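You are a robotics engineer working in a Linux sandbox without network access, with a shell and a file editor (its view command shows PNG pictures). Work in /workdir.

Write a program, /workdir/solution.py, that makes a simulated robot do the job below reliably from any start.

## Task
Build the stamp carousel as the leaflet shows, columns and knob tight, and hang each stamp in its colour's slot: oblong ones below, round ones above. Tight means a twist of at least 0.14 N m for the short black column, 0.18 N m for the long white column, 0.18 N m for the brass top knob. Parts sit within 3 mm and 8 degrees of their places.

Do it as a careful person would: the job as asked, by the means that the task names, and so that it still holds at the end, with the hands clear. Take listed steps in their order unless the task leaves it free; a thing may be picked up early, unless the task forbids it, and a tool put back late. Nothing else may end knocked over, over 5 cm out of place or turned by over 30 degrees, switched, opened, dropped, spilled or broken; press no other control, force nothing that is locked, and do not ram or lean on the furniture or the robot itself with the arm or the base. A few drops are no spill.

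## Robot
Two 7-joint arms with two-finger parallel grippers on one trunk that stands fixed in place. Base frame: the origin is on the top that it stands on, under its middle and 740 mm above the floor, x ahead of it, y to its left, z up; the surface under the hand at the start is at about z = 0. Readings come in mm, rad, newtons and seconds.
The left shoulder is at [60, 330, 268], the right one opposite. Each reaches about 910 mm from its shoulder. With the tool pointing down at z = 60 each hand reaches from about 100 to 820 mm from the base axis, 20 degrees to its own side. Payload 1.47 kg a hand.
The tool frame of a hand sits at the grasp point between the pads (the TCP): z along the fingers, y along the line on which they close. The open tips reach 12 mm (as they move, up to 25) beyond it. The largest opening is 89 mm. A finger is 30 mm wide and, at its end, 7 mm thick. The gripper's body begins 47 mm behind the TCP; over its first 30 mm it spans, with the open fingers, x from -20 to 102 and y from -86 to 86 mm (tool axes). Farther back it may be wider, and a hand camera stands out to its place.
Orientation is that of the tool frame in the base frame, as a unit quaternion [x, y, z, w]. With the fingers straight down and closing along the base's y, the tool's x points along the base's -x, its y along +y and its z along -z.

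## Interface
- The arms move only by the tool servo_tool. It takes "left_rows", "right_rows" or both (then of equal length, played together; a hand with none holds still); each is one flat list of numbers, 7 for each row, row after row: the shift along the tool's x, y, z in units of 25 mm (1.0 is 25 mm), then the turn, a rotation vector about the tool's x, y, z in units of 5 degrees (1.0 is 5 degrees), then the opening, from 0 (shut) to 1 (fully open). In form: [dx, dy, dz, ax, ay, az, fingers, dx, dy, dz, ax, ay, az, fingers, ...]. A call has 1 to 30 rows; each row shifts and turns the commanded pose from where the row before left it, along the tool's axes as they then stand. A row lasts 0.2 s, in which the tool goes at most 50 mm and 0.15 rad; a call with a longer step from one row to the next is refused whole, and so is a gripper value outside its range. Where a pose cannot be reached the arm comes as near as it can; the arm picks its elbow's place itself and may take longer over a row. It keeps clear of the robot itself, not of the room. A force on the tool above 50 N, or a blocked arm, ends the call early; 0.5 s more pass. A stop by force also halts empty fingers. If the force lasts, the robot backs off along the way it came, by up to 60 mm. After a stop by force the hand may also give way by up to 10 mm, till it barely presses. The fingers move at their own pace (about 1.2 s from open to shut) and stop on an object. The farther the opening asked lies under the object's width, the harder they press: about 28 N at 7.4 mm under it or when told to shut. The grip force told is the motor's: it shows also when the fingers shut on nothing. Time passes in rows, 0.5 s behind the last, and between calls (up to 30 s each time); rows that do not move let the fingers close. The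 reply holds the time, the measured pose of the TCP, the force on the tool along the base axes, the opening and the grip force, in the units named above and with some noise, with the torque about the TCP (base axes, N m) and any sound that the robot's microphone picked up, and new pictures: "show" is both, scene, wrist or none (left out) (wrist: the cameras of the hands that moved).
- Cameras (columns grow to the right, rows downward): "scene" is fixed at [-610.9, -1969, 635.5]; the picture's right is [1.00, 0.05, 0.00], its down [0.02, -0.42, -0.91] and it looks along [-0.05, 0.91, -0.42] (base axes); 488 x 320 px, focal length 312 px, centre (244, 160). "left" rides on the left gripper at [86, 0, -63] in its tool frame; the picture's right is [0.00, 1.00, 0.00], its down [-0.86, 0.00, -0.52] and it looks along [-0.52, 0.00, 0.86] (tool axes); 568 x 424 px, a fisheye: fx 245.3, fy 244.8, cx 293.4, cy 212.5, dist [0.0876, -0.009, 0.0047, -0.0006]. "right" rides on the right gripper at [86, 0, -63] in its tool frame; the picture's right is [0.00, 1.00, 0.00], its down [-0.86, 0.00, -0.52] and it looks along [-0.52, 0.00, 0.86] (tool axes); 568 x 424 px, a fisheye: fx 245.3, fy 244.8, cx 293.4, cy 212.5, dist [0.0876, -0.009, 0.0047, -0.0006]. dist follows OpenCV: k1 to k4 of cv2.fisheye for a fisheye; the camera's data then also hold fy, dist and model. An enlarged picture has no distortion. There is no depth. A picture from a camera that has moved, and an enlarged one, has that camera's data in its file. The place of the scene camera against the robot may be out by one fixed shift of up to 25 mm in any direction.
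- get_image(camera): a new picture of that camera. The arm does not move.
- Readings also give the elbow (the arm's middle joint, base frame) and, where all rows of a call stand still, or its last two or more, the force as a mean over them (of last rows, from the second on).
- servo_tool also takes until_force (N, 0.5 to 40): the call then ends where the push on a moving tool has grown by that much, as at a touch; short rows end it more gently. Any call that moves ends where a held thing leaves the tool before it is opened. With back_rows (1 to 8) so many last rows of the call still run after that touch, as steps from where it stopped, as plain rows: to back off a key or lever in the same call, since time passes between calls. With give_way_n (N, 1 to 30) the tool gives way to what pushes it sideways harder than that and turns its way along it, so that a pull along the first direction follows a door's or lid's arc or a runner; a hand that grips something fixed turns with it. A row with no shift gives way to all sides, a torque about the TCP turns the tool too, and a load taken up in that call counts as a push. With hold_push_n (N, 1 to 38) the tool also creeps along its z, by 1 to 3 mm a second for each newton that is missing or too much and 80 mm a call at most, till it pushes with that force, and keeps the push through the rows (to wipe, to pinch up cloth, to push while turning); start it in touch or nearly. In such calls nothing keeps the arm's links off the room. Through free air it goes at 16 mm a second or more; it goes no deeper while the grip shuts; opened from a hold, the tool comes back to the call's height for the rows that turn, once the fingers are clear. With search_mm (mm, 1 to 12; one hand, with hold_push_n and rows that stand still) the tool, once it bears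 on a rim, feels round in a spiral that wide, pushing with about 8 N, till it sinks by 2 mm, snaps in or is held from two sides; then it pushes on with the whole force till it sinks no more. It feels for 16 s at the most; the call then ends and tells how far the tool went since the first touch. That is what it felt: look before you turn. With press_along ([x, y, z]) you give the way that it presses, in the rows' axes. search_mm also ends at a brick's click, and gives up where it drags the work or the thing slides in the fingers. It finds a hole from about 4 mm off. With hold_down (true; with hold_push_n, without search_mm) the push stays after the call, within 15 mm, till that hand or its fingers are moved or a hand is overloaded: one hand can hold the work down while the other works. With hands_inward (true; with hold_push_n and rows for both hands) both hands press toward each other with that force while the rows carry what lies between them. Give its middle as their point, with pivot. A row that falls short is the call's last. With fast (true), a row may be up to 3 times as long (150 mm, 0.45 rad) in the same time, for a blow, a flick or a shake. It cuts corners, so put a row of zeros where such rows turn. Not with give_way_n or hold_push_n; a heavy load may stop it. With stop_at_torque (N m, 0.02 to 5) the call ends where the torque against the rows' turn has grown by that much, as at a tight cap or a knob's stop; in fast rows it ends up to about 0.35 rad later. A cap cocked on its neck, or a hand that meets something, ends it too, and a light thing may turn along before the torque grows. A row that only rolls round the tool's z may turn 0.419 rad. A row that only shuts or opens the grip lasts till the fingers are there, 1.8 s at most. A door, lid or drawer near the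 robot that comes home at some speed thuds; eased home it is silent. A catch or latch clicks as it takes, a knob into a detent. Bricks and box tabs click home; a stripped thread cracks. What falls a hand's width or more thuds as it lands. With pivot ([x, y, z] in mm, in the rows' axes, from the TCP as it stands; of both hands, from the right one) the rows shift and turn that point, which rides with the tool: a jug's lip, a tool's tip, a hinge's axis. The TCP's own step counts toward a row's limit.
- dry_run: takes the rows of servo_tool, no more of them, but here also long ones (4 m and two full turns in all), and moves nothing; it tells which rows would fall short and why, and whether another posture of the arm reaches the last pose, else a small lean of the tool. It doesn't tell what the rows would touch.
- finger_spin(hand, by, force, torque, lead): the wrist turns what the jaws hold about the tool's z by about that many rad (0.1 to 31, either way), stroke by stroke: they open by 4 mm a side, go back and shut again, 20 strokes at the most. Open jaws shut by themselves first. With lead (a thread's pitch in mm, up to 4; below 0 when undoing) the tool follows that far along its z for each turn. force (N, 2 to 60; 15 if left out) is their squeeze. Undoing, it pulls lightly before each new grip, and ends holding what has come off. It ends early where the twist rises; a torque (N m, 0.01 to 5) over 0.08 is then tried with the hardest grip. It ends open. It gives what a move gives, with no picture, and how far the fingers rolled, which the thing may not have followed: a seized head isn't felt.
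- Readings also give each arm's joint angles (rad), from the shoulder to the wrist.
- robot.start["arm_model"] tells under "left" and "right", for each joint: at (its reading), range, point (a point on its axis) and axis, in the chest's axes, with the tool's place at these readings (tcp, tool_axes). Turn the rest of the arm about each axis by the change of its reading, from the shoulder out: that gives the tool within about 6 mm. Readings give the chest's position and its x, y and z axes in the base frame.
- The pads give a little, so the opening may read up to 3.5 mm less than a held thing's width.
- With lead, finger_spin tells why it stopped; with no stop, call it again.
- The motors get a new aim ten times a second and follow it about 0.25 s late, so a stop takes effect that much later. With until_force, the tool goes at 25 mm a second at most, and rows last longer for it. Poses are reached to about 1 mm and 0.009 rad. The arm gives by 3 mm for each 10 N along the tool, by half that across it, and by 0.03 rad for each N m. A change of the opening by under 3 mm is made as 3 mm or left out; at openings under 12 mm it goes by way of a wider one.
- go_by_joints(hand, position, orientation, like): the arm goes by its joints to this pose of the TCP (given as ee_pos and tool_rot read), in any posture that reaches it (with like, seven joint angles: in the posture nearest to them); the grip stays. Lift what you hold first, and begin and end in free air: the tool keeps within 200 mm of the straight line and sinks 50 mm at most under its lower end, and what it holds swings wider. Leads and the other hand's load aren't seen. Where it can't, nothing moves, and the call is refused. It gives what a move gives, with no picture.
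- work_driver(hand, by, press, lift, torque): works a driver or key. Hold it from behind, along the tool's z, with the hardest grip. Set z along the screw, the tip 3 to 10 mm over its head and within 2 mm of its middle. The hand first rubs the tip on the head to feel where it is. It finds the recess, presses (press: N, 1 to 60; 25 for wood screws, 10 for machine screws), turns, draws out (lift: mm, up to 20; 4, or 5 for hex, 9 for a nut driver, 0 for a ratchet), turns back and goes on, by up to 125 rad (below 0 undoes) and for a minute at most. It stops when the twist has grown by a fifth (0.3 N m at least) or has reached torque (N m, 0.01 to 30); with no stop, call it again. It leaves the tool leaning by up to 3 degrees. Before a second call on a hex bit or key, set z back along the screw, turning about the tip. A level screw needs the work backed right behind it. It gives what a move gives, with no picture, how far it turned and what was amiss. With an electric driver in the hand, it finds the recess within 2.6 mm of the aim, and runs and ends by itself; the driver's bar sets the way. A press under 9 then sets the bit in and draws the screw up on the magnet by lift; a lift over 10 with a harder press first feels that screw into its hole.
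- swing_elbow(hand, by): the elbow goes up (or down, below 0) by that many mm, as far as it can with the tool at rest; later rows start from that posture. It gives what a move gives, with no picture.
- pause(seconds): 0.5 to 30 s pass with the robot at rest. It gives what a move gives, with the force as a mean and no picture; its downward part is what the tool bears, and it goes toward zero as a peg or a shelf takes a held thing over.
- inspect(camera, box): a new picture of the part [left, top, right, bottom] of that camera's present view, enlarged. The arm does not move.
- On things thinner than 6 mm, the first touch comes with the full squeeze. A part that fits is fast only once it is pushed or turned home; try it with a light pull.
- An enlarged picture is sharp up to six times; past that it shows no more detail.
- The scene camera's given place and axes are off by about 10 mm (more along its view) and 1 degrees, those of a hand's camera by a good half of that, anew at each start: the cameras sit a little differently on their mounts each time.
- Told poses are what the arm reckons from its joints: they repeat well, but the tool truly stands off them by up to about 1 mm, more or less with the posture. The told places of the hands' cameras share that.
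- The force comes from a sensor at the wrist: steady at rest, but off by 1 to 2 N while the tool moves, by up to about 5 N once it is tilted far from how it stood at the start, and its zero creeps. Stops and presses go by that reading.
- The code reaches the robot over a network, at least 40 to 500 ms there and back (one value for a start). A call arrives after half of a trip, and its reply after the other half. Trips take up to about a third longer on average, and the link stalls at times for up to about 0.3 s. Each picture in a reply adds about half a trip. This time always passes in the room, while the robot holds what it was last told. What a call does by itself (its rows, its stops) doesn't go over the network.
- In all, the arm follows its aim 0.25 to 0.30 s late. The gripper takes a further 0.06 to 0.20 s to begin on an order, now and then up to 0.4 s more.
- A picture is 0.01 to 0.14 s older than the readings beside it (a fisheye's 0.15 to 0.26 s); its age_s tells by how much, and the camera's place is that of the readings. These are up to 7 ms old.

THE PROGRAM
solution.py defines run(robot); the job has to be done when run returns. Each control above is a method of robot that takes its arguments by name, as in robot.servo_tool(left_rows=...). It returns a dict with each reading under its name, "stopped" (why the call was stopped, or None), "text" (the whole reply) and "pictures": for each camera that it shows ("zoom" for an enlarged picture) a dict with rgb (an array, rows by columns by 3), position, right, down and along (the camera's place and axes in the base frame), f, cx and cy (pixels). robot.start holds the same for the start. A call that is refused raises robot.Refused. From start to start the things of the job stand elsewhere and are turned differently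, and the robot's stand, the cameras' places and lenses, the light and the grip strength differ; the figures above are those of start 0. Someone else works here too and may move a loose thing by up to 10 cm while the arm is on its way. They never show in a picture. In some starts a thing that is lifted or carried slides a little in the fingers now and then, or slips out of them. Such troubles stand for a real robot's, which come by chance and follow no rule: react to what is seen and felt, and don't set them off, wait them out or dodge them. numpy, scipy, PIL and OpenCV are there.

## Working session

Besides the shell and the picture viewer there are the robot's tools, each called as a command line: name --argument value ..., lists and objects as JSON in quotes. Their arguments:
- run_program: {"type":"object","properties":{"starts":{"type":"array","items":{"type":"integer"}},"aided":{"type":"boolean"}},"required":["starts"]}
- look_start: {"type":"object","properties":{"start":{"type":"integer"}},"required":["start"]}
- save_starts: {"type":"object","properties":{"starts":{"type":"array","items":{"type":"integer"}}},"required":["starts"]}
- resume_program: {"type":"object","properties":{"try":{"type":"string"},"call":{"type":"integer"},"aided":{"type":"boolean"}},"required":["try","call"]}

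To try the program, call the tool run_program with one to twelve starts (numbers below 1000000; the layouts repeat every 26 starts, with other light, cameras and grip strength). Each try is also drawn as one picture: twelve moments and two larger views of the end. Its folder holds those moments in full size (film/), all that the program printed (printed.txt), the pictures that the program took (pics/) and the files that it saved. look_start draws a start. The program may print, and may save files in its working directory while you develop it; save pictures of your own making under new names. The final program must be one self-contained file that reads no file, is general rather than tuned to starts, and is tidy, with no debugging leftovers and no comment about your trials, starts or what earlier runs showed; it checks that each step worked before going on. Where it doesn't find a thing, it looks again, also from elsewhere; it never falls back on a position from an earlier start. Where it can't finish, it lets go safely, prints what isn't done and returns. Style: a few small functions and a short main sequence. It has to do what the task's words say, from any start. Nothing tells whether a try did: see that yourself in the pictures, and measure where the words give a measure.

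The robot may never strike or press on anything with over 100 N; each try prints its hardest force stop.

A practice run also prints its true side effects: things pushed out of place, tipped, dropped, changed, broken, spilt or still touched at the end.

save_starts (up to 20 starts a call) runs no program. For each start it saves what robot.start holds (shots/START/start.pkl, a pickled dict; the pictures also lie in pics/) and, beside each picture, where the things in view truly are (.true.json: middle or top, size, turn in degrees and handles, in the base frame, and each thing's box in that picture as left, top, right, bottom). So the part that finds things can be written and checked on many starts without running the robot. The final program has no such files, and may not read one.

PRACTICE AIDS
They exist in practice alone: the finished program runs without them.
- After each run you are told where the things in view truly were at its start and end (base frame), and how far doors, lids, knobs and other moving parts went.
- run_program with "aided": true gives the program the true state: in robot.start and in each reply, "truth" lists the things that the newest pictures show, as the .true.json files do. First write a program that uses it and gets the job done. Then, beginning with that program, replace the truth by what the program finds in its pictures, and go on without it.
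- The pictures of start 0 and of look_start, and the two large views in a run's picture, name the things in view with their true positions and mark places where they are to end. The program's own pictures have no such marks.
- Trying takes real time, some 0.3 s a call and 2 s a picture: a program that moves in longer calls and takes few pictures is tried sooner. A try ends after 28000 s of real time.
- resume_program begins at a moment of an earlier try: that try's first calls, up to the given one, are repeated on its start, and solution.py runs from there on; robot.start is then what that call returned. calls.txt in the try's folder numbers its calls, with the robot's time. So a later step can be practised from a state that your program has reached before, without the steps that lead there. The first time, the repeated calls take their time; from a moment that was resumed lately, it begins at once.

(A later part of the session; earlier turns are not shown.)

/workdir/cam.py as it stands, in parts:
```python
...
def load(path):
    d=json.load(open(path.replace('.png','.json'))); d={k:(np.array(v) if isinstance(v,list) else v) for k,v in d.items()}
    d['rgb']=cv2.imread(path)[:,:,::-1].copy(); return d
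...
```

View /workdir/runs/080_start430/film.png

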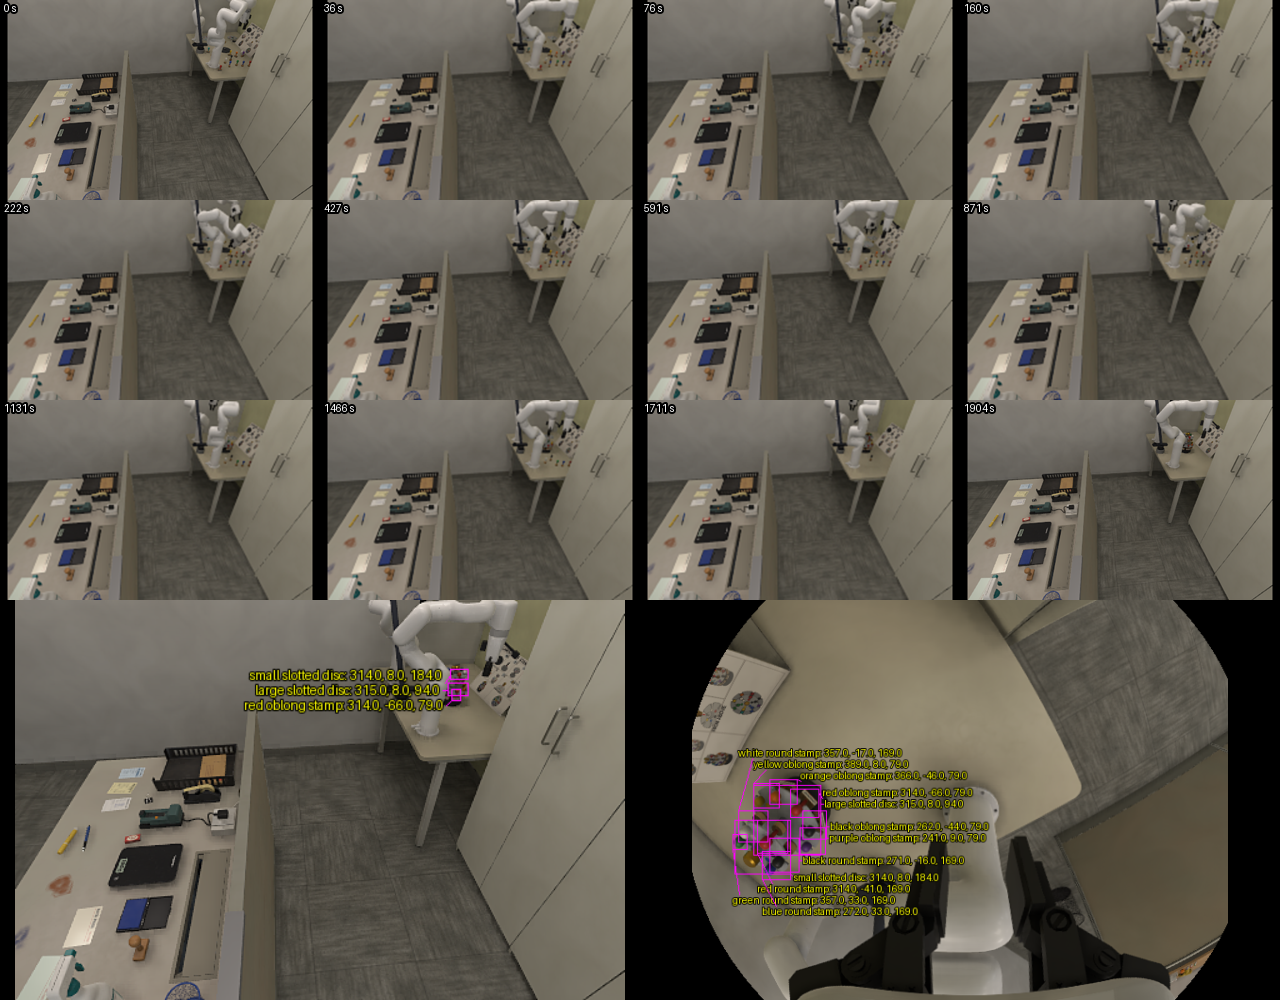

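```bash
cd /workdir; ls runs/080_start430; ls runs/080_start430/film; grep -n "finger_spin" runs/080_start430/calls.txt | cut -c1-260; cmp solution.py final_080.py
```

```text
calls.txt
film
film.png
pics
printed.txt
solution.py
00_0s.png
01_36s.png
02_76s.png
03_160s.png
04_222s.png
05_427s.png
06_591s.png
07_871s.png
08_1131s.png
09_1466s.png
10_1711s.png
11_1904s.png
117:117 331.9 s finger_spin
118:118 379.5 s finger_spin
263:263 734.7 s finger_spin
264:264 783.3 s finger_spin
555:555 1365.8 s finger_spin
556:556 1429.9 s finger_spin
557:557 1466.5 s finger_spin
```

```bash
cd /workdir && ls runs/080_start430/pics | tail -6; cat runs/080_start430/pics/$(ls runs/080_start430/pics | grep json | tail -1) | head -c 600; cat > t115.py <<'E'
import sys,glob,json,cv2,numpy as np
C={424:(315,11),425:(318,111),426:(317,109),427:(268,161),428:(318,13),429:(316,-91),430:(315,8),431:(316,13),432:(318,11),433:(317,112),434:(319,162),435:(318,62)}
ims=[]
for n,c in C.items():
    m=np.array([*c,115.]); best=None
    for j in sorted(glob.glob(f'runs/080_start{n}/pics/*.json'),key=lambda s:int(s.split('/')[-1].split('_')[0]))[-10:]:
        d=json.load(open(j)); e=np.array(d['position']); v=(m-e)/np.linalg.norm(m-e); s=v@np.array(d['along'])+v[2]*1.2+np.linalg.norm(m-e)/1500
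        if best is None or s>best[0]: best=s,j,d
    _,j,d=best; e=np.array(d['position']); z=(m-e)/np.linalg.norm(m-e); x=np.cross(z,[0,0,1]); x/=np.linalg.norm(x); y=np.cross(z,x)
    g=np.mgrid[-150:150:320j,-150:150:320j]; P=m+g[1][...,None]*x+g[0][...,None]*y-e
    L=P@np.array([d['right'],d['down'],d['along']]).T; r=np.hypot(L[...,0],L[...,1]); th=np.arctan2(r,L[...,2]); k=d['dist']; td=th*(1+sum(k[i]*th**(2*i+2) for i in range(4)))
    u=d['cx']+d.get('fx',d.get('f'))*td*L[...,0]/r; w=d['cy']+d['fy']*td*L[...,1]/r
    im=cv2.remap(cv2.imread(glob.glob(j[:-4]+'[pj][np]g')[0]),np.float32(u),np.float32(w),cv2.INTER_CUBIC); im=cv2.convertScaleAbs(im,alpha=1.4); cv2.putText(im,str(n),(4,16),0,.55,(0,255,255),2); ims.append(im)
cv2.imwrite('v/a.png',np.vstack([np.hstack(ims[k:k+4]) for k in range(0,12,4)]))
E
python3 t115.py
```

```text
837_right.json
837_right.png
840_right.json
840_right.png
843_right.json
843_right.png
{"position": [540.8, -44.2, 180.2], "right": [0.3646, -0.9312, 0.0001], "down": [-0.799, -0.3127, 0.5135], "along": [-0.4781, -0.1874, -0.8581], "f": 245.3, "cx": 293.4, "cy": 212.5, "fy": 244.8, "dist": [0.0876, -0.009, 0.0047, -0.0006], "model": "fisheye", "age_s": 0.158}
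```

View /workdir/v/a.png

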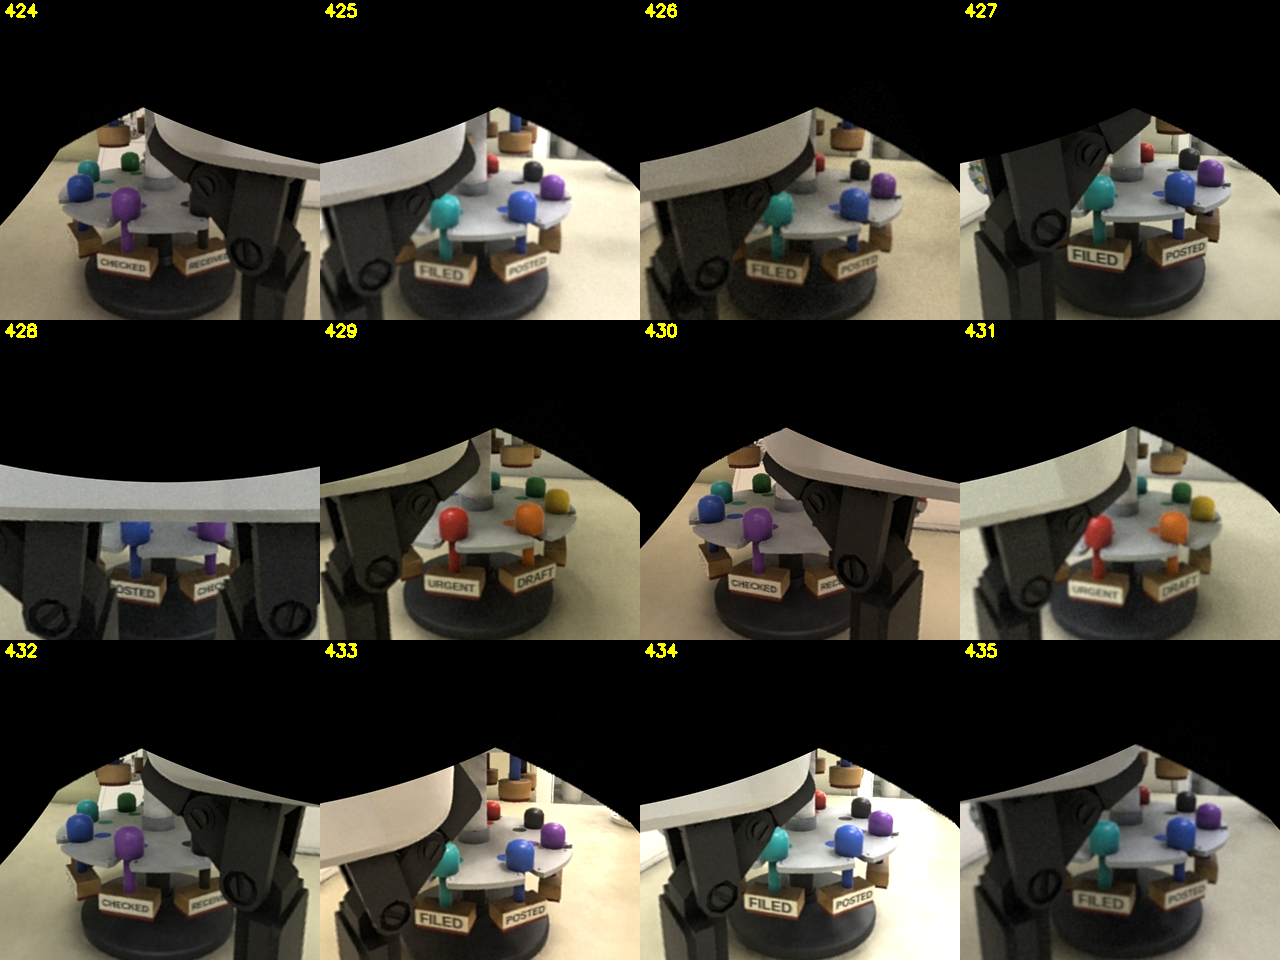

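```bash
cd /workdir && sed -i 's/115\.\]/185.]/; s/\[-10:\]/[-18:]/; s/+v\[2\]\*1.2+np.linalg.norm(m-e)\/1500/+v[2]*.1/; s/-150:150:320j,-150:150:320j/-95:95:320j,-95:95:320j/; s/alpha=1.4/alpha=1.2/' t115.py && python3 t115.py
```

```text
(no output)
```

View /workdir/v/a.png

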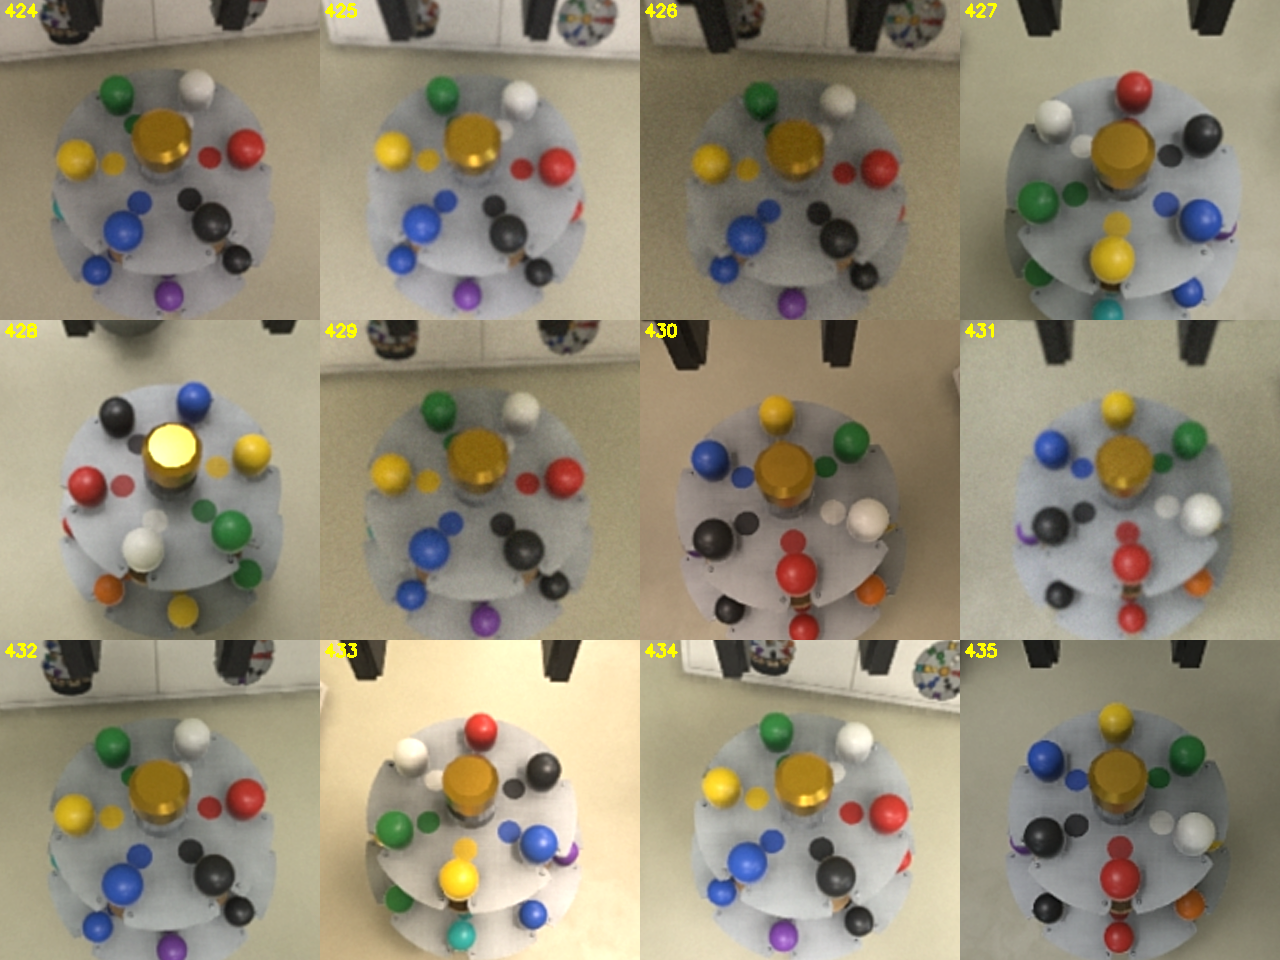

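run_program --starts '[436,437,438,439,440,441,442,443,444,445,446,447]'

```text
start 436: the program ran to its end; ended at 1590 s after 761 calls; force stops 0; side effects: none; picture: runs/081_start436/film.png
truly, at the start (base frame, mm): large slotted disc middle [279.0, 484.0, 8.0], turned 25.0 degrees; red oblong stamp middle [428.0, -344.0, 33.0], turned 88.0 degrees; orange oblong stamp middle [259.0, -155.0, 33.0], turned 167.0 degrees; yellow oblong stamp middle [188.0, -376.0, 33.0], turned -25.0 degrees; green oblong stamp middle [285.0, -354.0, 33.0], turned 121.0 degrees; teal oblong stamp middle [428.0, 266.0, 33.0], turned 172.0 degrees; blue oblong stamp middle [262.0, -21.0, 33.0], turned -16.0 degrees; purple oblong stamp middle [488.0, 45.0, 33.0], turned -80.0 degrees; black oblong stamp middle [486.0, -110.0, 33.0], turned -88.0 degrees; small slotted disc middle [566.0, 468.0, 8.0], turned 140.0 degrees; red round stamp middle [361.0, -90.0, 33.0], turned 76.0 degrees; white round stamp middle [374.0, -163.0, 33.0], turned 152.0 degrees; green round stamp middle [397.0, -244.0, 33.0], turned 168.0 degrees; yellow round stamp middle [117.0, -58.0, 33.0], turned -106.0 degrees; blue round stamp middle [330.0, -26.0, 33.0], turned -39.0 degrees; black round stamp middle [320.0, -258.0, 33.0], turned 38.0 degrees
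truly, at the end (base frame, mm): large slotted disc middle [318.0, 113.0, 94.0], turned -90.0 degrees; red oblong stamp middle [318.0, 38.0, 79.0], turned 1.0 degrees; orange oblong stamp middle [371.0, 60.0, 79.0], turned 45.0 degrees; yellow oblong stamp middle [393.0, 113.0, 79.0], turned 88.0 degrees; green oblong stamp middle [371.0, 165.0, 79.0], turned 133.0 degrees; teal oblong stamp middle [318.0, 186.0, 79.0], turned 180.0 degrees; blue oblong stamp middle [266.0, 165.0, 79.0], turned -137.0 degrees; purple oblong stamp middle [244.0, 113.0, 79.0], turned -90.0 degrees; black oblong stamp middle [265.0, 61.0, 79.0], turned -46.0 degrees; small slotted disc middle [318.0, 111.0, 184.0], turned -89.0 degrees; red round stamp middle [319.0, 62.0, 169.0], turned -50.0 degrees; white round stamp middle [361.0, 88.0, 169.0], turned 104.0 degrees; green round stamp middle [359.0, 137.0, 169.0], turned -160.0 degrees; yellow round stamp middle [317.0, 161.0, 169.0], turned -80.0 degrees; blue round stamp middle [275.0, 135.0, 169.0], turned 80.0 degrees; black round stamp middle [277.0, 85.0, 169.0], turned -154.0 degrees
truly, parts that move: first tall cupboard door turns from 0 (shut) to 90 (open) degrees: 0 at the start, 0 to 0 on the way, 0 at the end
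Trying again: the brass knob is not where it was.
The carousel is built and all stamps hang in their slots.

start 437: the program ran to its end; ended at 1739 s after 861 calls; force stops 0; side effects: none; picture: runs/081_start437/film.png
truly, at the start (base frame, mm): large slotted disc middle [253.0, 398.0, 8.0], turned -80.0 degrees; red oblong stamp middle [170.0, -176.0, 33.0], turned -68.0 degrees; orange oblong stamp middle [86.0, -160.0, 33.0], turned 31.0 degrees; yellow oblong stamp middle [324.0, -4.0, 33.0], turned 47.0 degrees; green oblong stamp middle [5.0, -229.0, 33.0], turned 46.0 degrees; teal oblong stamp middle [130.0, 66.0, 33.0], turned 141.0 degrees; blue oblong stamp middle [396.0, 187.0, 33.0], turned 125.0 degrees; purple oblong stamp middle [258.0, -243.0, 33.0], turned 24.0 degrees; black oblong stamp middle [519.0, -134.0, 33.0], turned -48.0 degrees; small slotted disc middle [541.0, 619.0, 8.0], turned 27.0 degrees; red round stamp middle [450.0, -23.0, 33.0], turned 70.0 degrees; white round stamp middle [394.0, 37.0, 33.0], turned -103.0 degrees; green round stamp middle [402.0, -180.0, 33.0], turned 148.0 degrees; yellow round stamp middle [377.0, -88.0, 33.0], turned -124.0 degrees; blue round stamp middle [243.0, 5.0, 33.0], turned -21.0 degrees; black round stamp middle [70.0, 49.0, 33.0], turned 92.0 degrees
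truly, at the end (base frame, mm): large slotted disc middle [268.0, 162.0, 94.0], turned -90.0 degrees; red oblong stamp middle [267.0, 87.0, 79.0], turned -2.0 degrees; orange oblong stamp middle [321.0, 109.0, 79.0], turned 46.0 degrees; yellow oblong stamp middle [342.0, 162.0, 79.0], turned 89.0 degrees; green oblong stamp middle [320.0, 214.0, 79.0], turned 135.0 degrees; teal oblong stamp middle [267.0, 236.0, 79.0], turned -180.0 degrees; blue oblong stamp middle [216.0, 214.0, 79.0], turned -134.0 degrees; purple oblong stamp middle [194.0, 161.0, 79.0], turned -89.0 degrees; black oblong stamp middle [215.0, 110.0, 79.0], turned -46.0 degrees; small slotted disc middle [268.0, 161.0, 184.0], turned -92.0 degrees; red round stamp middle [266.0, 112.0, 169.0], turned -151.0 degrees; white round stamp middle [310.0, 136.0, 169.0], turned -80.0 degrees; green round stamp middle [311.0, 184.0, 169.0], turned 167.0 degrees; yellow round stamp middle [269.0, 210.0, 169.0], turned -66.0 degrees; blue round stamp middle [226.0, 188.0, 169.0], turned -155.0 degrees; black round stamp middle [225.0, 137.0, 169.0], turned 151.0 degrees
Trying again: the purple oblong stamp slipped out of the fingers.
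Trying again: the black round stamp slipped out of the fingers.
The carousel is built and all stamps hang in their slots.

start 438: the program ran to its end; ended at 3279 s after 1328 calls; force stops 0; side effects: none; picture: runs/081_start438/film.png
truly, at the start (base frame, mm): large slotted disc middle [241.0, 359.0, 8.0], turned -99.0 degrees; red oblong stamp middle [307.0, -228.0, 33.0], turned -78.0 degrees; orange oblong stamp middle [233.0, 193.0, 33.0], turned -24.0 degrees; yellow oblong stamp middle [224.0, -415.0, 33.0], turned 139.0 degrees; green oblong stamp middle [408.0, -192.0, 33.0], turned 175.0 degrees; teal oblong stamp middle [418.0, 32.0, 33.0], turned 18.0 degrees; blue oblong stamp middle [106.0, 8.0, 33.0], turned -17.0 degrees; purple oblong stamp middle [230.0, -353.0, 33.0], turned -3.0 degrees; black oblong stamp middle [295.0, -99.0, 33.0], turned -103.0 degrees; small slotted disc middle [512.0, 453.0, 8.0], turned -106.0 degrees; red round stamp middle [121.0, -67.0, 33.0], turned 116.0 degrees; green round stamp middle [103.0, -230.0, 33.0], turned -80.0 degrees; yellow round stamp middle [242.0, -278.0, 33.0], turned -20.0 degrees; blue round stamp middle [296.0, -367.0, 33.0], turned -116.0 degrees; black round stamp middle [300.0, -299.0, 33.0], turned 13.0 degrees; short black column middle [377.0, -129.0, 13.0], turned 16.0 degrees
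truly, at the end (base frame, mm): large slotted disc middle [266.0, 66.0, 94.0], turned -90.0 degrees; red oblong stamp middle [265.0, -8.0, 79.0], turned -1.0 degrees; orange oblong stamp middle [318.0, 13.0, 79.0], turned 43.0 degrees; yellow oblong stamp middle [340.0, 66.0, 79.0], turned 93.0 degrees; green oblong stamp middle [319.0, 119.0, 79.0], turned 134.0 degrees; teal oblong stamp middle [266.0, 140.0, 79.0], turned 180.0 degrees; blue oblong stamp middle [213.0, 118.0, 79.0], turned -135.0 degrees; purple oblong stamp middle [192.0, 66.0, 79.0], turned -90.0 degrees; black oblong stamp middle [213.0, 14.0, 79.0], turned -46.0 degrees; small slotted disc middle [266.0, 66.0, 184.0], turned -84.0 degrees; red round stamp middle [270.0, 17.0, 169.0], turned -44.0 degrees; white round stamp middle [37.0, -78.0, 33.0], turned 77.0 degrees; green round stamp middle [305.0, 95.0, 169.0], turned -111.0 degrees; yellow round stamp middle [260.0, 115.0, 169.0], turned 156.0 degrees; blue round stamp middle [221.0, 86.0, 169.0], turned 64.0 degrees; black round stamp middle [226.0, 36.0, 169.0], turned -167.0 degrees
truly, parts that move: first tall cupboard door turns from 0 (shut) to 90 (open) degrees: 0 at the start, 0 to 0 on the way, 0 at the end
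Trying again: the short black column does not seem to sit right.
Trying again: the orange oblong stamp slipped out of the fingers.
Trying again: the red oblong stamp slipped out of the fingers.
Trying again: the white round stamp is not where it was.
Trying again: the white round stamp is not where it was.
Trying again: no hand gets at the white round stamp.
Trying again: the white round stamp is nowhere to be seen.
Trying again: the white round stamp is not where it was.
Trying again: the white round stamp is not where it was.
Trying again: the white round stamp is nowhere to be seen.
Trying again: the white round stamp is not where it was.
Trying again: the white round stamp is not where it was.
Trying again: the white round stamp is nowhere to be seen.
Trying again: the white round stamp is not where it was.
Trying again: the white round stamp is not where it was.
Trying again: the white round stamp is nowhere to be seen.
Not done: white round stamp

start 439: the program ran to its end; ended at 1631 s after 758 calls; force stops 0; side effects: none; picture: runs/081_start439/film.png
truly, at the start (base frame, mm): large slotted disc middle [257.0, 396.0, 8.0], turned 42.0 degrees; red oblong stamp middle [465.0, -283.0, 33.0], turned 127.0 degrees; orange oblong stamp middle [485.0, 267.0, 33.0], turned -119.0 degrees; yellow oblong stamp middle [455.0, -28.0, 33.0], turned -86.0 degrees; green oblong stamp middle [215.0, -348.0, 33.0], turned -108.0 degrees; teal oblong stamp middle [144.0, 47.0, 33.0], turned -143.0 degrees; blue oblong stamp middle [259.0, -157.0, 33.0], turned -96.0 degrees; purple oblong stamp middle [332.0, -264.0, 33.0], turned 20.0 degrees; black oblong stamp middle [259.0, -262.0, 33.0], turned 45.0 degrees; small slotted disc middle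 [585.0, 441.0, 8.0], turned -139.0 degrees; red round stamp middle [328.0, -136.0, 33.0], turned -130.0 degrees; white round stamp middle [91.0, -207.0, 33.0], turned -142.0 degrees; green round stamp middle [542.0, -157.0, 33.0], turned 157.0 degrees; yellow round stamp middle [446.0, -136.0, 33.0], turned -134.0 degrees; blue round stamp middle [487.0, 122.0, 33.0], turned -13.0 degrees; black round stamp middle [161.0, -132.0, 33.0], turned -156.0 degrees
truly, at the end (base frame, mm): large slotted disc middle [315.0, 113.0, 94.0], turned -90.0 degrees; red oblong stamp middle [315.0, 39.0, 79.0], turned 0.0 degrees; orange oblong stamp middle [368.0, 60.0, 79.0], turned 45.0 degrees; yellow oblong stamp middle [390.0, 113.0, 79.0], turned 90.0 degrees; green oblong stamp middle [368.0, 166.0, 79.0], turned 135.0 degrees; teal oblong stamp middle [316.0, 188.0, 79.0], turned -180.0 degrees; blue oblong stamp middle [263.0, 167.0, 79.0], turned -137.0 degrees; purple oblong stamp middle [241.0, 114.0, 79.0], turned -91.0 degrees; black oblong stamp middle [263.0, 61.0, 79.0], turned -45.0 degrees; small slotted disc middle [315.0, 113.0, 184.0], turned -92.0 degrees; red round stamp middle [313.0, 64.0, 169.0], turned 100.0 degrees; white round stamp middle [357.0, 86.0, 169.0], turned 108.0 degrees; green round stamp middle [359.0, 136.0, 169.0], turned -59.0 degrees; yellow round stamp middle [317.0, 162.0, 169.0], turned -58.0 degrees; blue round stamp middle [273.0, 140.0, 169.0], turned -153.0 degrees; black round stamp middle [271.0, 90.0, 169.0], turned 143.0 degrees
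Trying again: the long white column is not where it was.
The carousel is built and all stamps hang in their slots.

start 440: the program ran to its end; ended at 1718 s after 776 calls; force stops 0; side effects: none; picture: runs/081_start440/film.png
truly, at the start (base frame, mm): large slotted disc middle [151.0, 166.0, 8.0], turned -7.0 degrees; red oblong stamp middle [396.0, -261.0, 33.0], turned 160.0 degrees; orange oblong stamp middle [460.0, 75.0, 33.0], turned -42.0 degrees; yellow oblong stamp middle [492.0, -170.0, 33.0], turned 145.0 degrees; green oblong stamp middle [487.0, -328.0, 33.0], turned 7.0 degrees; teal oblong stamp middle [405.0, 36.0, 33.0], turned 109.0 degrees; blue oblong stamp middle [118.0, -133.0, 33.0], turned 146.0 degrees; purple oblong stamp middle [441.0, -522.0, 33.0], turned 163.0 degrees; black oblong stamp middle [280.0, -375.0, 33.0], turned 4.0 degrees; small slotted disc middle [452.0, 322.0, 8.0], turned -127.0 degrees; red round stamp middle [315.0, -222.0, 33.0], turned 120.0 degrees; white round stamp middle [103.0, -499.0, 33.0], turned -118.0 degrees; green round stamp middle [349.0, -415.0, 33.0], turned 57.0 degrees; yellow round stamp middle [196.0, -626.0, 33.0], turned 28.0 degrees; blue round stamp middle [240.0, -492.0, 33.0], turned 142.0 degrees; black round stamp middle [310.0, -486.0, 33.0], turned 173.0 degrees
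truly, at the end (base frame, mm): large slotted disc middle [317.0, -89.0, 94.0], turned -90.0 degrees; red oblong stamp middle [317.0, -164.0, 79.0], turned -1.0 degrees; orange oblong stamp middle [370.0, -141.0, 79.0], turned 45.0 degrees; yellow oblong stamp middle [391.0, -89.0, 79.0], turned 90.0 degrees; green oblong stamp middle [369.0, -36.0, 79.0], turned 135.0 degrees; teal oblong stamp middle [317.0, -15.0, 79.0], turned -179.0 degrees; blue oblong stamp middle [265.0, -37.0, 79.0], turned -137.0 degrees; purple oblong stamp middle [243.0, -89.0, 79.0], turned -91.0 degrees; black oblong stamp middle [265.0, -142.0, 79.0], turned -46.0 degrees; small slotted disc middle [317.0, -90.0, 184.0], turned -91.0 degrees; red round stamp middle [316.0, -139.0, 169.0], turned 157.0 degrees; white round stamp middle [359.0, -114.0, 169.0], turned 78.0 degrees; green round stamp middle [360.0, -66.0, 169.0], turned 118.0 degrees; yellow round stamp middle [318.0, -41.0, 169.0], turned -162.0 degrees; blue round stamp middle [275.0, -65.0, 169.0], turned -12.0 degrees; black round stamp middle [274.0, -115.0, 169.0], turned 25.0 degrees
The carousel is built and all stamps hang in their slots.

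start 441: the program ran to its end; ended at 1523 s after 732 calls; force stops 0; side effects: none; picture: runs/081_start441/film.png
truly, at the start (base frame, mm): large slotted disc middle [308.0, 397.0, 8.0], turned 179.0 degrees; red oblong stamp middle [528.0, -108.0, 33.0], turned 10.0 degrees; orange oblong stamp middle [120.0, 201.0, 33.0], turned 37.0 degrees; yellow oblong stamp middle [364.0, -80.0, 33.0], turned 164.0 degrees; green oblong stamp middle [195.0, 172.0, 33.0], turned 36.0 degrees; teal oblong stamp middle [74.0, 57.0, 33.0], turned 129.0 degrees; blue oblong stamp middle [178.0, -110.0, 33.0], turned -29.0 degrees; purple oblong stamp middle [464.0, 17.0, 33.0], turned 126.0 degrees; black oblong stamp middle [340.0, -258.0, 33.0], turned 52.0 degrees; small slotted disc middle [588.0, 479.0, 8.0], turned 107.0 degrees; red round stamp middle [516.0, -193.0, 33.0], turned -119.0 degrees; white round stamp middle [259.0, -256.0, 33.0], turned 45.0 degrees; green round stamp middle [287.0, -107.0, 33.0], turned -20.0 degrees; yellow round stamp middle [443.0, -116.0, 33.0], turned -66.0 degrees; blue round stamp middle [306.0, -358.0, 33.0], turned 43.0 degrees; black round stamp middle [323.0, -15.0, 33.0], turned -57.0 degrees
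truly, at the end (base frame, mm): large slotted disc middle [319.0, 111.0, 94.0], turned -90.0 degrees; red oblong stamp middle [319.0, 36.0, 79.0], turned -3.0 degrees; orange oblong stamp middle [370.0, 58.0, 79.0], turned 44.0 degrees; yellow oblong stamp middle [393.0, 112.0, 79.0], turned 90.0 degrees; teal oblong stamp middle [319.0, 186.0, 79.0], turned -179.0 degrees; blue oblong stamp middle [266.0, 163.0, 79.0], turned -136.0 degrees; purple oblong stamp middle [244.0, 112.0, 79.0], turned -87.0 degrees; black oblong stamp middle [267.0, 58.0, 79.0], turned -45.0 degrees; small slotted disc middle [318.0, 111.0, 184.0], turned -86.0 degrees; red round stamp middle [322.0, 63.0, 169.0], turned 139.0 degrees; white round stamp middle [362.0, 90.0, 169.0], turned 106.0 degrees; green round stamp middle [358.0, 140.0, 169.0], turned -14.0 degrees; yellow round stamp middle [314.0, 160.0, 169.0], turned 11.0 degrees; blue round stamp middle [274.0, 134.0, 169.0], turned -144.0 degrees; black round stamp middle [278.0, 83.0, 169.0], turned 78.0 degrees; short black column middle [318.0, 112.0, 67.0], turned 150.0 degrees
The carousel is built and all stamps hang in their slots.

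start 442: the program ran to its end; ended at 1706 s after 772 calls; force stops 0; side effects: none; picture: runs/081_start442/film.png
truly, at the start (base frame, mm): large slotted disc middle [194.0, 517.0, 8.0], turned -128.0 degrees; red oblong stamp middle [79.0, 60.0, 33.0], turned -107.0 degrees; orange oblong stamp middle [349.0, -295.0, 33.0], turned -59.0 degrees; yellow oblong stamp middle [367.0, -161.0, 33.0], turned 12.0 degrees; green oblong stamp middle [427.0, 137.0, 33.0], turned 111.0 degrees; teal oblong stamp middle [129.0, -18.0, 33.0], turned 89.0 degrees; blue oblong stamp middle [422.0, -30.0, 33.0], turned 171.0 degrees; purple oblong stamp middle [484.0, 156.0, 33.0], turned 71.0 degrees; black oblong stamp middle [360.0, -6.0, 33.0], turned 145.0 degrees; small slotted disc middle [516.0, 570.0, 8.0], turned -177.0 degrees; red round stamp middle [418.0, 49.0, 33.0], turned 71.0 degrees; white round stamp middle [451.0, -136.0, 33.0], turned 93.0 degrees; green round stamp middle [254.0, -218.0, 33.0], turned 131.0 degrees; yellow round stamp middle [97.0, -235.0, 33.0], turned -36.0 degrees; blue round stamp middle [139.0, 100.0, 33.0], turned 73.0 degrees; black round stamp middle [238.0, -161.0, 33.0], turned -39.0 degrees
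truly, at the end (base frame, mm): large slotted disc middle [318.0, 161.0, 94.0], turned -91.0 degrees; red oblong stamp middle [316.0, 87.0, 79.0], turned -2.0 degrees; orange oblong stamp middle [370.0, 108.0, 79.0], turned 43.0 degrees; yellow oblong stamp middle [392.0, 159.0, 79.0], turned 88.0 degrees; green oblong stamp middle [373.0, 213.0, 79.0], turned 133.0 degrees; purple oblong stamp middle [244.0, 162.0, 79.0], turned -94.0 degrees; black oblong stamp middle [265.0, 110.0, 79.0], turned -47.0 degrees; small slotted disc middle [318.0, 162.0, 184.0], turned -91.0 degrees; red round stamp middle [316.0, 113.0, 169.0], turned 18.0 degrees; white round stamp middle [360.0, 137.0, 169.0], turned 49.0 degrees; green round stamp middle [361.0, 186.0, 169.0], turned -112.0 degrees; blue round stamp middle [276.0, 187.0, 169.0], turned -59.0 degrees; black round stamp middle [275.0, 138.0, 169.0], turned 97.0 degrees; short black column middle [318.0, 161.0, 67.0], turned 143.0 degrees; long white column middle [318.0, 161.0, 151.0], turned 119.0 degrees; brass top knob middle [318.0, 161.0, 207.0], turned -173.0 degrees
Trying again: the short black column is not where it was.
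Trying again: the long white column slipped out of the fingers.
Trying again: the purple oblong stamp slipped out of the fingers.
The carousel is built and all stamps hang in their slots.

start 443: the program ran to its end; ended at 1962 s after 804 calls; force stops 0; side effects: none; picture: runs/081_start443/film.png
truly, at the start (base frame, mm): large slotted disc middle [295.0, 473.0, 8.0], turned -118.0 degrees; red oblong stamp middle [123.0, -36.0, 33.0], turned -24.0 degrees; orange oblong stamp middle [442.0, 75.0, 33.0], turned 100.0 degrees; yellow oblong stamp middle [260.0, -85.0, 33.0], turned -120.0 degrees; green oblong stamp middle [491.0, -315.0, 33.0], turned 133.0 degrees; teal oblong stamp middle [370.0, -65.0, 33.0], turned -118.0 degrees; blue oblong stamp middle [447.0, -44.0, 33.0], turned 38.0 degrees; purple oblong stamp middle [143.0, -253.0, 33.0], turned -85.0 degrees; black oblong stamp middle [280.0, -206.0, 33.0], turned 23.0 degrees; small slotted disc middle [613.0, 575.0, 8.0], turned -93.0 degrees; red round stamp middle [310.0, -11.0, 33.0], turned 13.0 degrees; white round stamp middle [464.0, 11.0, 33.0], turned 73.0 degrees; green round stamp middle [149.0, -193.0, 33.0], turned -128.0 degrees; yellow round stamp middle [341.0, -339.0, 33.0], turned 155.0 degrees; blue round stamp middle [208.0, 232.0, 33.0], turned -107.0 degrees; black round stamp middle [260.0, -360.0, 33.0], turned 3.0 degrees
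truly, at the end (base frame, mm): large slotted disc middle [318.0, 112.0, 94.0], turned -89.0 degrees; red oblong stamp middle [319.0, 38.0, 79.0], turned 1.0 degrees; orange oblong stamp middle [370.0, 59.0, 79.0], turned 45.0 degrees; yellow oblong stamp middle [393.0, 112.0, 79.0], turned 90.0 degrees; green oblong stamp middle [370.0, 166.0, 79.0], turned 134.0 degrees; teal oblong stamp middle [317.0, 186.0, 79.0], turned -179.0 degrees; blue oblong stamp middle [266.0, 164.0, 79.0], turned -135.0 degrees; purple oblong stamp middle [244.0, 111.0, 79.0], turned -89.0 degrees; black oblong stamp middle [266.0, 60.0, 79.0], turned -45.0 degrees; small slotted disc middle [318.0, 111.0, 184.0], turned -87.0 degrees; red round stamp middle [321.0, 62.0, 169.0], turned -127.0 degrees; white round stamp middle [362.0, 88.0, 169.0], turned 101.0 degrees; green round stamp middle [359.0, 138.0, 169.0], turned 42.0 degrees; yellow round stamp middle [316.0, 161.0, 169.0], turned -97.0 degrees; blue round stamp middle [274.0, 133.0, 169.0], turned -41.0 degrees; black round stamp middle [277.0, 85.0, 169.0], turned 179.0 degrees
Trying again: the yellow oblong stamp slipped out of the fingers.
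The carousel is built and all stamps hang in their slots.

start 444: the program ran to its end; ended at 1776 s after 767 calls; force stops 0; side effects: none; picture: runs/081_start444/film.png
truly, at the start (base frame, mm): large slotted disc middle [246.0, 487.0, 8.0], turned 48.0 degrees; red oblong stamp middle [318.0, -78.0, 33.0], turned -65.0 degrees; orange oblong stamp middle [335.0, -217.0, 33.0], turned -99.0 degrees; yellow oblong stamp middle [255.0, -273.0, 33.0], turned -151.0 degrees; green oblong stamp middle [530.0, -235.0, 33.0], turned -168.0 degrees; teal oblong stamp middle [452.0, 221.0, 33.0], turned -163.0 degrees; blue oblong stamp middle [194.0, 122.0, 33.0], turned 129.0 degrees; purple oblong stamp middle [195.0, -148.0, 33.0], turned -62.0 degrees; black oblong stamp middle [325.0, -310.0, 33.0], turned -14.0 degrees; small slotted disc middle [562.0, 519.0, 8.0], turned 109.0 degrees; red round stamp middle [412.0, -175.0, 33.0], turned 90.0 degrees; white round stamp middle [167.0, -214.0, 33.0], turned -1.0 degrees; green round stamp middle [390.0, -76.0, 33.0], turned -156.0 degrees; yellow round stamp middle [205.0, -332.0, 33.0], turned 126.0 degrees; blue round stamp middle [434.0, 51.0, 33.0], turned 86.0 degrees; black round stamp middle [156.0, -409.0, 33.0], turned 68.0 degrees
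truly, at the end (base frame, mm): large slotted disc middle [317.0, 112.0, 94.0], turned -90.0 degrees; red oblong stamp middle [317.0, 38.0, 79.0], turned 0.0 degrees; orange oblong stamp middle [369.0, 60.0, 79.0], turned 44.0 degrees; yellow oblong stamp middle [391.0, 112.0, 79.0], turned 91.0 degrees; green oblong stamp middle [370.0, 164.0, 79.0], turned 134.0 degrees; teal oblong stamp middle [317.0, 186.0, 79.0], turned -179.0 degrees; blue oblong stamp middle [265.0, 165.0, 79.0], turned -137.0 degrees; purple oblong stamp middle [243.0, 111.0, 79.0], turned -91.0 degrees; black oblong stamp middle [265.0, 59.0, 79.0], turned -45.0 degrees; small slotted disc middle [316.0, 112.0, 184.0], turned -90.0 degrees; red round stamp middle [317.0, 63.0, 169.0], turned -24.0 degrees; white round stamp middle [360.0, 88.0, 169.0], turned -108.0 degrees; green round stamp middle [359.0, 136.0, 169.0], turned -146.0 degrees; yellow round stamp middle [316.0, 161.0, 169.0], turned -174.0 degrees; blue round stamp middle [274.0, 137.0, 169.0], turned -150.0 degrees; black round stamp middle [274.0, 87.0, 169.0], turned 32.0 degrees
truly, parts that move: first tall cupboard door turns from 0 (shut) to 90 (open) degrees: 0 at the start, 0 to 0 on the way, 0 at the end
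The carousel is built and all stamps hang in their slots.

start 445: the program ran to its end; ended at 1878 s after 849 calls; force stops 0; side effects: none; picture: runs/081_start445/film.png
truly, at the start (base frame, mm): large slotted disc middle [280.0, 373.0, 8.0], turned 74.0 degrees; red oblong stamp middle [361.0, -93.0, 33.0], turned -75.0 degrees; orange oblong stamp middle [268.0, -167.0, 33.0], turned 162.0 degrees; yellow oblong stamp middle [319.0, -413.0, 33.0], turned 85.0 degrees; green oblong stamp middle [340.0, -312.0, 33.0], turned 104.0 degrees; teal oblong stamp middle [493.0, 58.0, 33.0], turned 85.0 degrees; blue oblong stamp middle [442.0, 8.0, 33.0], turned -5.0 degrees; purple oblong stamp middle [112.0, -54.0, 33.0], turned 121.0 degrees; black oblong stamp middle [363.0, -209.0, 33.0], turned -56.0 degrees; small slotted disc middle [482.0, 594.0, 8.0], turned -73.0 degrees; red round stamp middle [458.0, -341.0, 33.0], turned -102.0 degrees; white round stamp middle [504.0, -135.0, 33.0], turned -171.0 degrees; green round stamp middle [294.0, -102.0, 33.0], turned -175.0 degrees; yellow round stamp middle [295.0, -21.0, 33.0], turned -68.0 degrees; blue round stamp middle [163.0, 152.0, 33.0], turned -87.0 degrees; black round stamp middle [118.0, 84.0, 33.0], turned 179.0 degrees
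truly, at the end (base frame, mm): large slotted disc middle [318.0, 112.0, 94.0], turned -90.0 degrees; red oblong stamp middle [317.0, 38.0, 79.0], turned 0.0 degrees; orange oblong stamp middle [370.0, 59.0, 79.0], turned 45.0 degrees; yellow oblong stamp middle [392.0, 111.0, 79.0], turned 89.0 degrees; green oblong stamp middle [371.0, 164.0, 79.0], turned 134.0 degrees; teal oblong stamp middle [319.0, 186.0, 79.0], turned 178.0 degrees; blue oblong stamp middle [266.0, 165.0, 79.0], turned -135.0 degrees; purple oblong stamp middle [244.0, 112.0, 79.0], turned -92.0 degrees; black oblong stamp middle [264.0, 59.0, 79.0], turned -45.0 degrees; small slotted disc middle [318.0, 111.0, 184.0], turned -90.0 degrees; red round stamp middle [317.0, 62.0, 169.0], turned 169.0 degrees; white round stamp middle [360.0, 86.0, 169.0], turned -166.0 degrees; green round stamp middle [360.0, 136.0, 169.0], turned -176.0 degrees; yellow round stamp middle [318.0, 160.0, 169.0], turned -14.0 degrees; blue round stamp middle [275.0, 135.0, 169.0], turned -91.0 degrees; black round stamp middle [275.0, 85.0, 169.0], turned 76.0 degrees
truly, parts that move: first tall cupboard door turns from 0 (shut) to 90 (open) degrees: 0 at the start, 0 to 0 on the way, 0 at the end
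The carousel is built and all stamps hang in their slots.

start 446: the program ran to its end; ended at 2041 s after 863 calls; force stops 0; side effects: none; picture: runs/081_start446/film.png
truly, at the start (base frame, mm): large slotted disc middle [251.0, 469.0, 8.0], turned 33.0 degrees; red oblong stamp middle [336.0, -18.0, 33.0], turned 150.0 degrees; orange oblong stamp middle [124.0, 100.0, 33.0], turned -27.0 degrees; yellow oblong stamp middle [432.0, 184.0, 33.0], turned 121.0 degrees; green oblong stamp middle [166.0, -276.0, 33.0], turned 121.0 degrees; teal oblong stamp middle [403.0, -347.0, 33.0], turned -168.0 degrees; blue oblong stamp middle [263.0, 3.0, 33.0], turned -4.0 degrees; purple oblong stamp middle [249.0, -167.0, 33.0], turned 143.0 degrees; black oblong stamp middle [478.0, -219.0, 33.0], turned 23.0 degrees; small slotted disc middle [589.0, 523.0, 8.0], turned 108.0 degrees; red round stamp middle [398.0, -116.0, 33.0], turned -141.0 degrees; white round stamp middle [464.0, -59.0, 33.0], turned 96.0 degrees; green round stamp middle [53.0, -125.0, 33.0], turned -87.0 degrees; yellow round stamp middle [389.0, -182.0, 33.0], turned -129.0 degrees; blue round stamp middle [447.0, 68.0, 33.0], turned -79.0 degrees; black round stamp middle [312.0, -177.0, 33.0], turned 9.0 degrees
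truly, at the end (base frame, mm): large slotted disc middle [317.0, 111.0, 94.0], turned -90.0 degrees; red oblong stamp middle [317.0, 37.0, 79.0], turned 0.0 degrees; orange oblong stamp middle [370.0, 59.0, 79.0], turned 44.0 degrees; yellow oblong stamp middle [391.0, 110.0, 79.0], turned 90.0 degrees; green oblong stamp middle [370.0, 162.0, 79.0], turned 133.0 degrees; teal oblong stamp middle [317.0, 185.0, 79.0], turned 180.0 degrees; blue oblong stamp middle [264.0, 163.0, 79.0], turned -136.0 degrees; purple oblong stamp middle [243.0, 111.0, 79.0], turned -90.0 degrees; black oblong stamp middle [264.0, 59.0, 79.0], turned -47.0 degrees; small slotted disc middle [318.0, 110.0, 184.0], turned -88.0 degrees; red round stamp middle [319.0, 61.0, 169.0], turned 100.0 degrees; white round stamp middle [361.0, 87.0, 169.0], turned 50.0 degrees; green round stamp middle [359.0, 136.0, 169.0], turned 76.0 degrees; yellow round stamp middle [316.0, 159.0, 169.0], turned -46.0 degrees; blue round stamp middle [275.0, 134.0, 169.0], turned 122.0 degrees; black round stamp middle [277.0, 84.0, 169.0], turned -103.0 degrees
truly, parts that move: first tall cupboard door turns from 0 (shut) to 90 (open) degrees: 0 at the start, 0 to 0 on the way, 0 at the end
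Trying again: the purple oblong stamp slipped out of the fingers.
Trying again: there is no free way for the left arm.
Trying again: the black round stamp slipped out of the fingers.
The carousel is built and all stamps hang in their slots.

start 447: the program crashed; ended at 2368 s after 1012 calls; force stops 0; side effects: none; picture: runs/081_start447/film.png
truly, at the start (base frame, mm): large slotted disc middle [1.0, 523.0, 8.0], turned 69.0 degrees; red oblong stamp middle [150.0, -271.0, 33.0], turned -6.0 degrees; orange oblong stamp middle [222.0, -110.0, 33.0], turned 150.0 degrees; yellow oblong stamp middle [230.0, -226.0, 33.0], turned -119.0 degrees; green oblong stamp middle [125.0, -178.0, 33.0], turned -130.0 degrees; teal oblong stamp middle [305.0, 91.0, 33.0], turned -69.0 degrees; blue oblong stamp middle [-32.0, -118.0, 33.0], turned -39.0 degrees; purple oblong stamp middle [45.0, 165.0, 33.0], turned -81.0 degrees; black oblong stamp middle [277.0, -56.0, 33.0], turned -176.0 degrees; small slotted disc middle [330.0, 519.0, 8.0], turned -44.0 degrees; red round stamp middle [106.0, 45.0, 33.0], turned -15.0 degrees; white round stamp middle [358.0, -163.0, 33.0], turned -59.0 degrees; green round stamp middle [286.0, -331.0, 33.0], turned 168.0 degrees; yellow round stamp middle [217.0, -8.0, 33.0], turned -126.0 degrees; blue round stamp middle [168.0, -45.0, 33.0], turned -95.0 degrees; black round stamp middle [105.0, -96.0, 33.0], turned 45.0 degrees
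truly, at the end (base frame, mm): large slotted disc middle [183.0, 139.0, 94.0], turned -90.0 degrees; red oblong stamp middle [183.0, 65.0, 79.0], turned 0.0 degrees; orange oblong stamp middle [236.0, 87.0, 79.0], turned 45.0 degrees; yellow oblong stamp middle [257.0, 139.0, 79.0], turned 91.0 degrees; green oblong stamp middle [236.0, 191.0, 79.0], turned 134.0 degrees; blue oblong stamp middle [131.0, 192.0, 79.0], turned -137.0 degrees; purple oblong stamp middle [109.0, 139.0, 79.0], turned -90.0 degrees; black oblong stamp middle [130.0, 88.0, 79.0], turned -45.0 degrees; small slotted disc middle [183.0, 139.0, 184.0], turned -90.0 degrees; red round stamp middle [183.0, 90.0, 169.0], turned -26.0 degrees; white round stamp middle [226.0, 115.0, 169.0], turned -97.0 degrees; green round stamp middle [226.0, 164.0, 169.0], turned -40.0 degrees; yellow round stamp middle [183.0, 188.0, 169.0], turned 43.0 degrees; blue round stamp middle [140.0, 163.0, 169.0], turned 141.0 degrees; black round stamp middle [141.0, 115.0, 169.0], turned -15.0 degrees; short black column middle [183.0, 140.0, 67.0], turned -159.0 degrees
has swung round in the fingers.
Trying again: the brass knob is not where it was.
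Trying again: the black round stamp slipped out of the fingers.
Trying again: the fingers were stopped on their way to the black round stamp.
Trying again: the fingers were stopped on their way to the black round stamp.
Trying again: the fingers were stopped on their way to the black round stamp.
Trying again: the fingers were stopped on their way to the black round stamp.
Trying again: the fingers were stopped on their way to the black round stamp.
Trying again: the fingers were stopped on their way to the black round stamp.
Trying again: the fingers were stopped on their way to the black round stamp.
Trying again: the fingers were stopped on their way to the black round stamp.
Trying again: no hand gets at the blue oblong stamp.
Traceback (most recent call last):
  File "solution.py", line 2205, in run
    build(cell)
    ~~~~~^^^^^^
  File "solution.py", line 2190, in build
    if follow_leaflet(cell) and attempt(cell, check_all) and all(thing.seated for thing in cell.things):
       ~~~~~~~~~~~~~~^^^^^^
  File "solution.py", line 2181, in follow_leaflet
    see_to(cell, thing)
    ~~~~~~^^^^^^^^^^^^^
  File "solution.py", line 2173, in see_to
    steps, troubles = steps + 1, troubles + (not attempt(cell, advance, thing))
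                                                 ~~~~~~~^^^^^^^^^^^^^^^^^^^^^^
  File "solution.py", line 2158, in attempt
    step(cell, *arguments)
    ~~~~^^^^^^^^^^^^^^^^^^
  File "solution.py", line 2130, in advance
    locate(cell, lost[0])
    ~~~~~~^^^^^^^^^^^^^^^
  File "solution.py", line 1397, in locate
    for spot in look_from(hand, stops, SURE)[:1]:
                ~~~~~~~~~^^^^^^^^^^^^^^^^^^^
  File "solution.py", line 1388, in look_from
    find_on_carousel(cell, views, thing, 0.45)
    ~~~~~~~~~~~~~~~~^^^^^^^^^^^^^^^^^^^^^^^^^^
  File "solution.py", line 1549, in find_on_carousel
    pose, quality = max([fit(views, thing, guess, cell.screens(thing), freedom, place.R) for guess in tries],
                         ~~~^^^^^^^^^^^^^^^^^^^^^^^^^^^^^^^^^^^^^^^^^^^^^^^^^^^^^^^^^^^^
  File "solution.py", line 616, in fit
    weight = np.concatenate([trace.merit for trace in traces])
ValueError: need at least one array to concatenate
```

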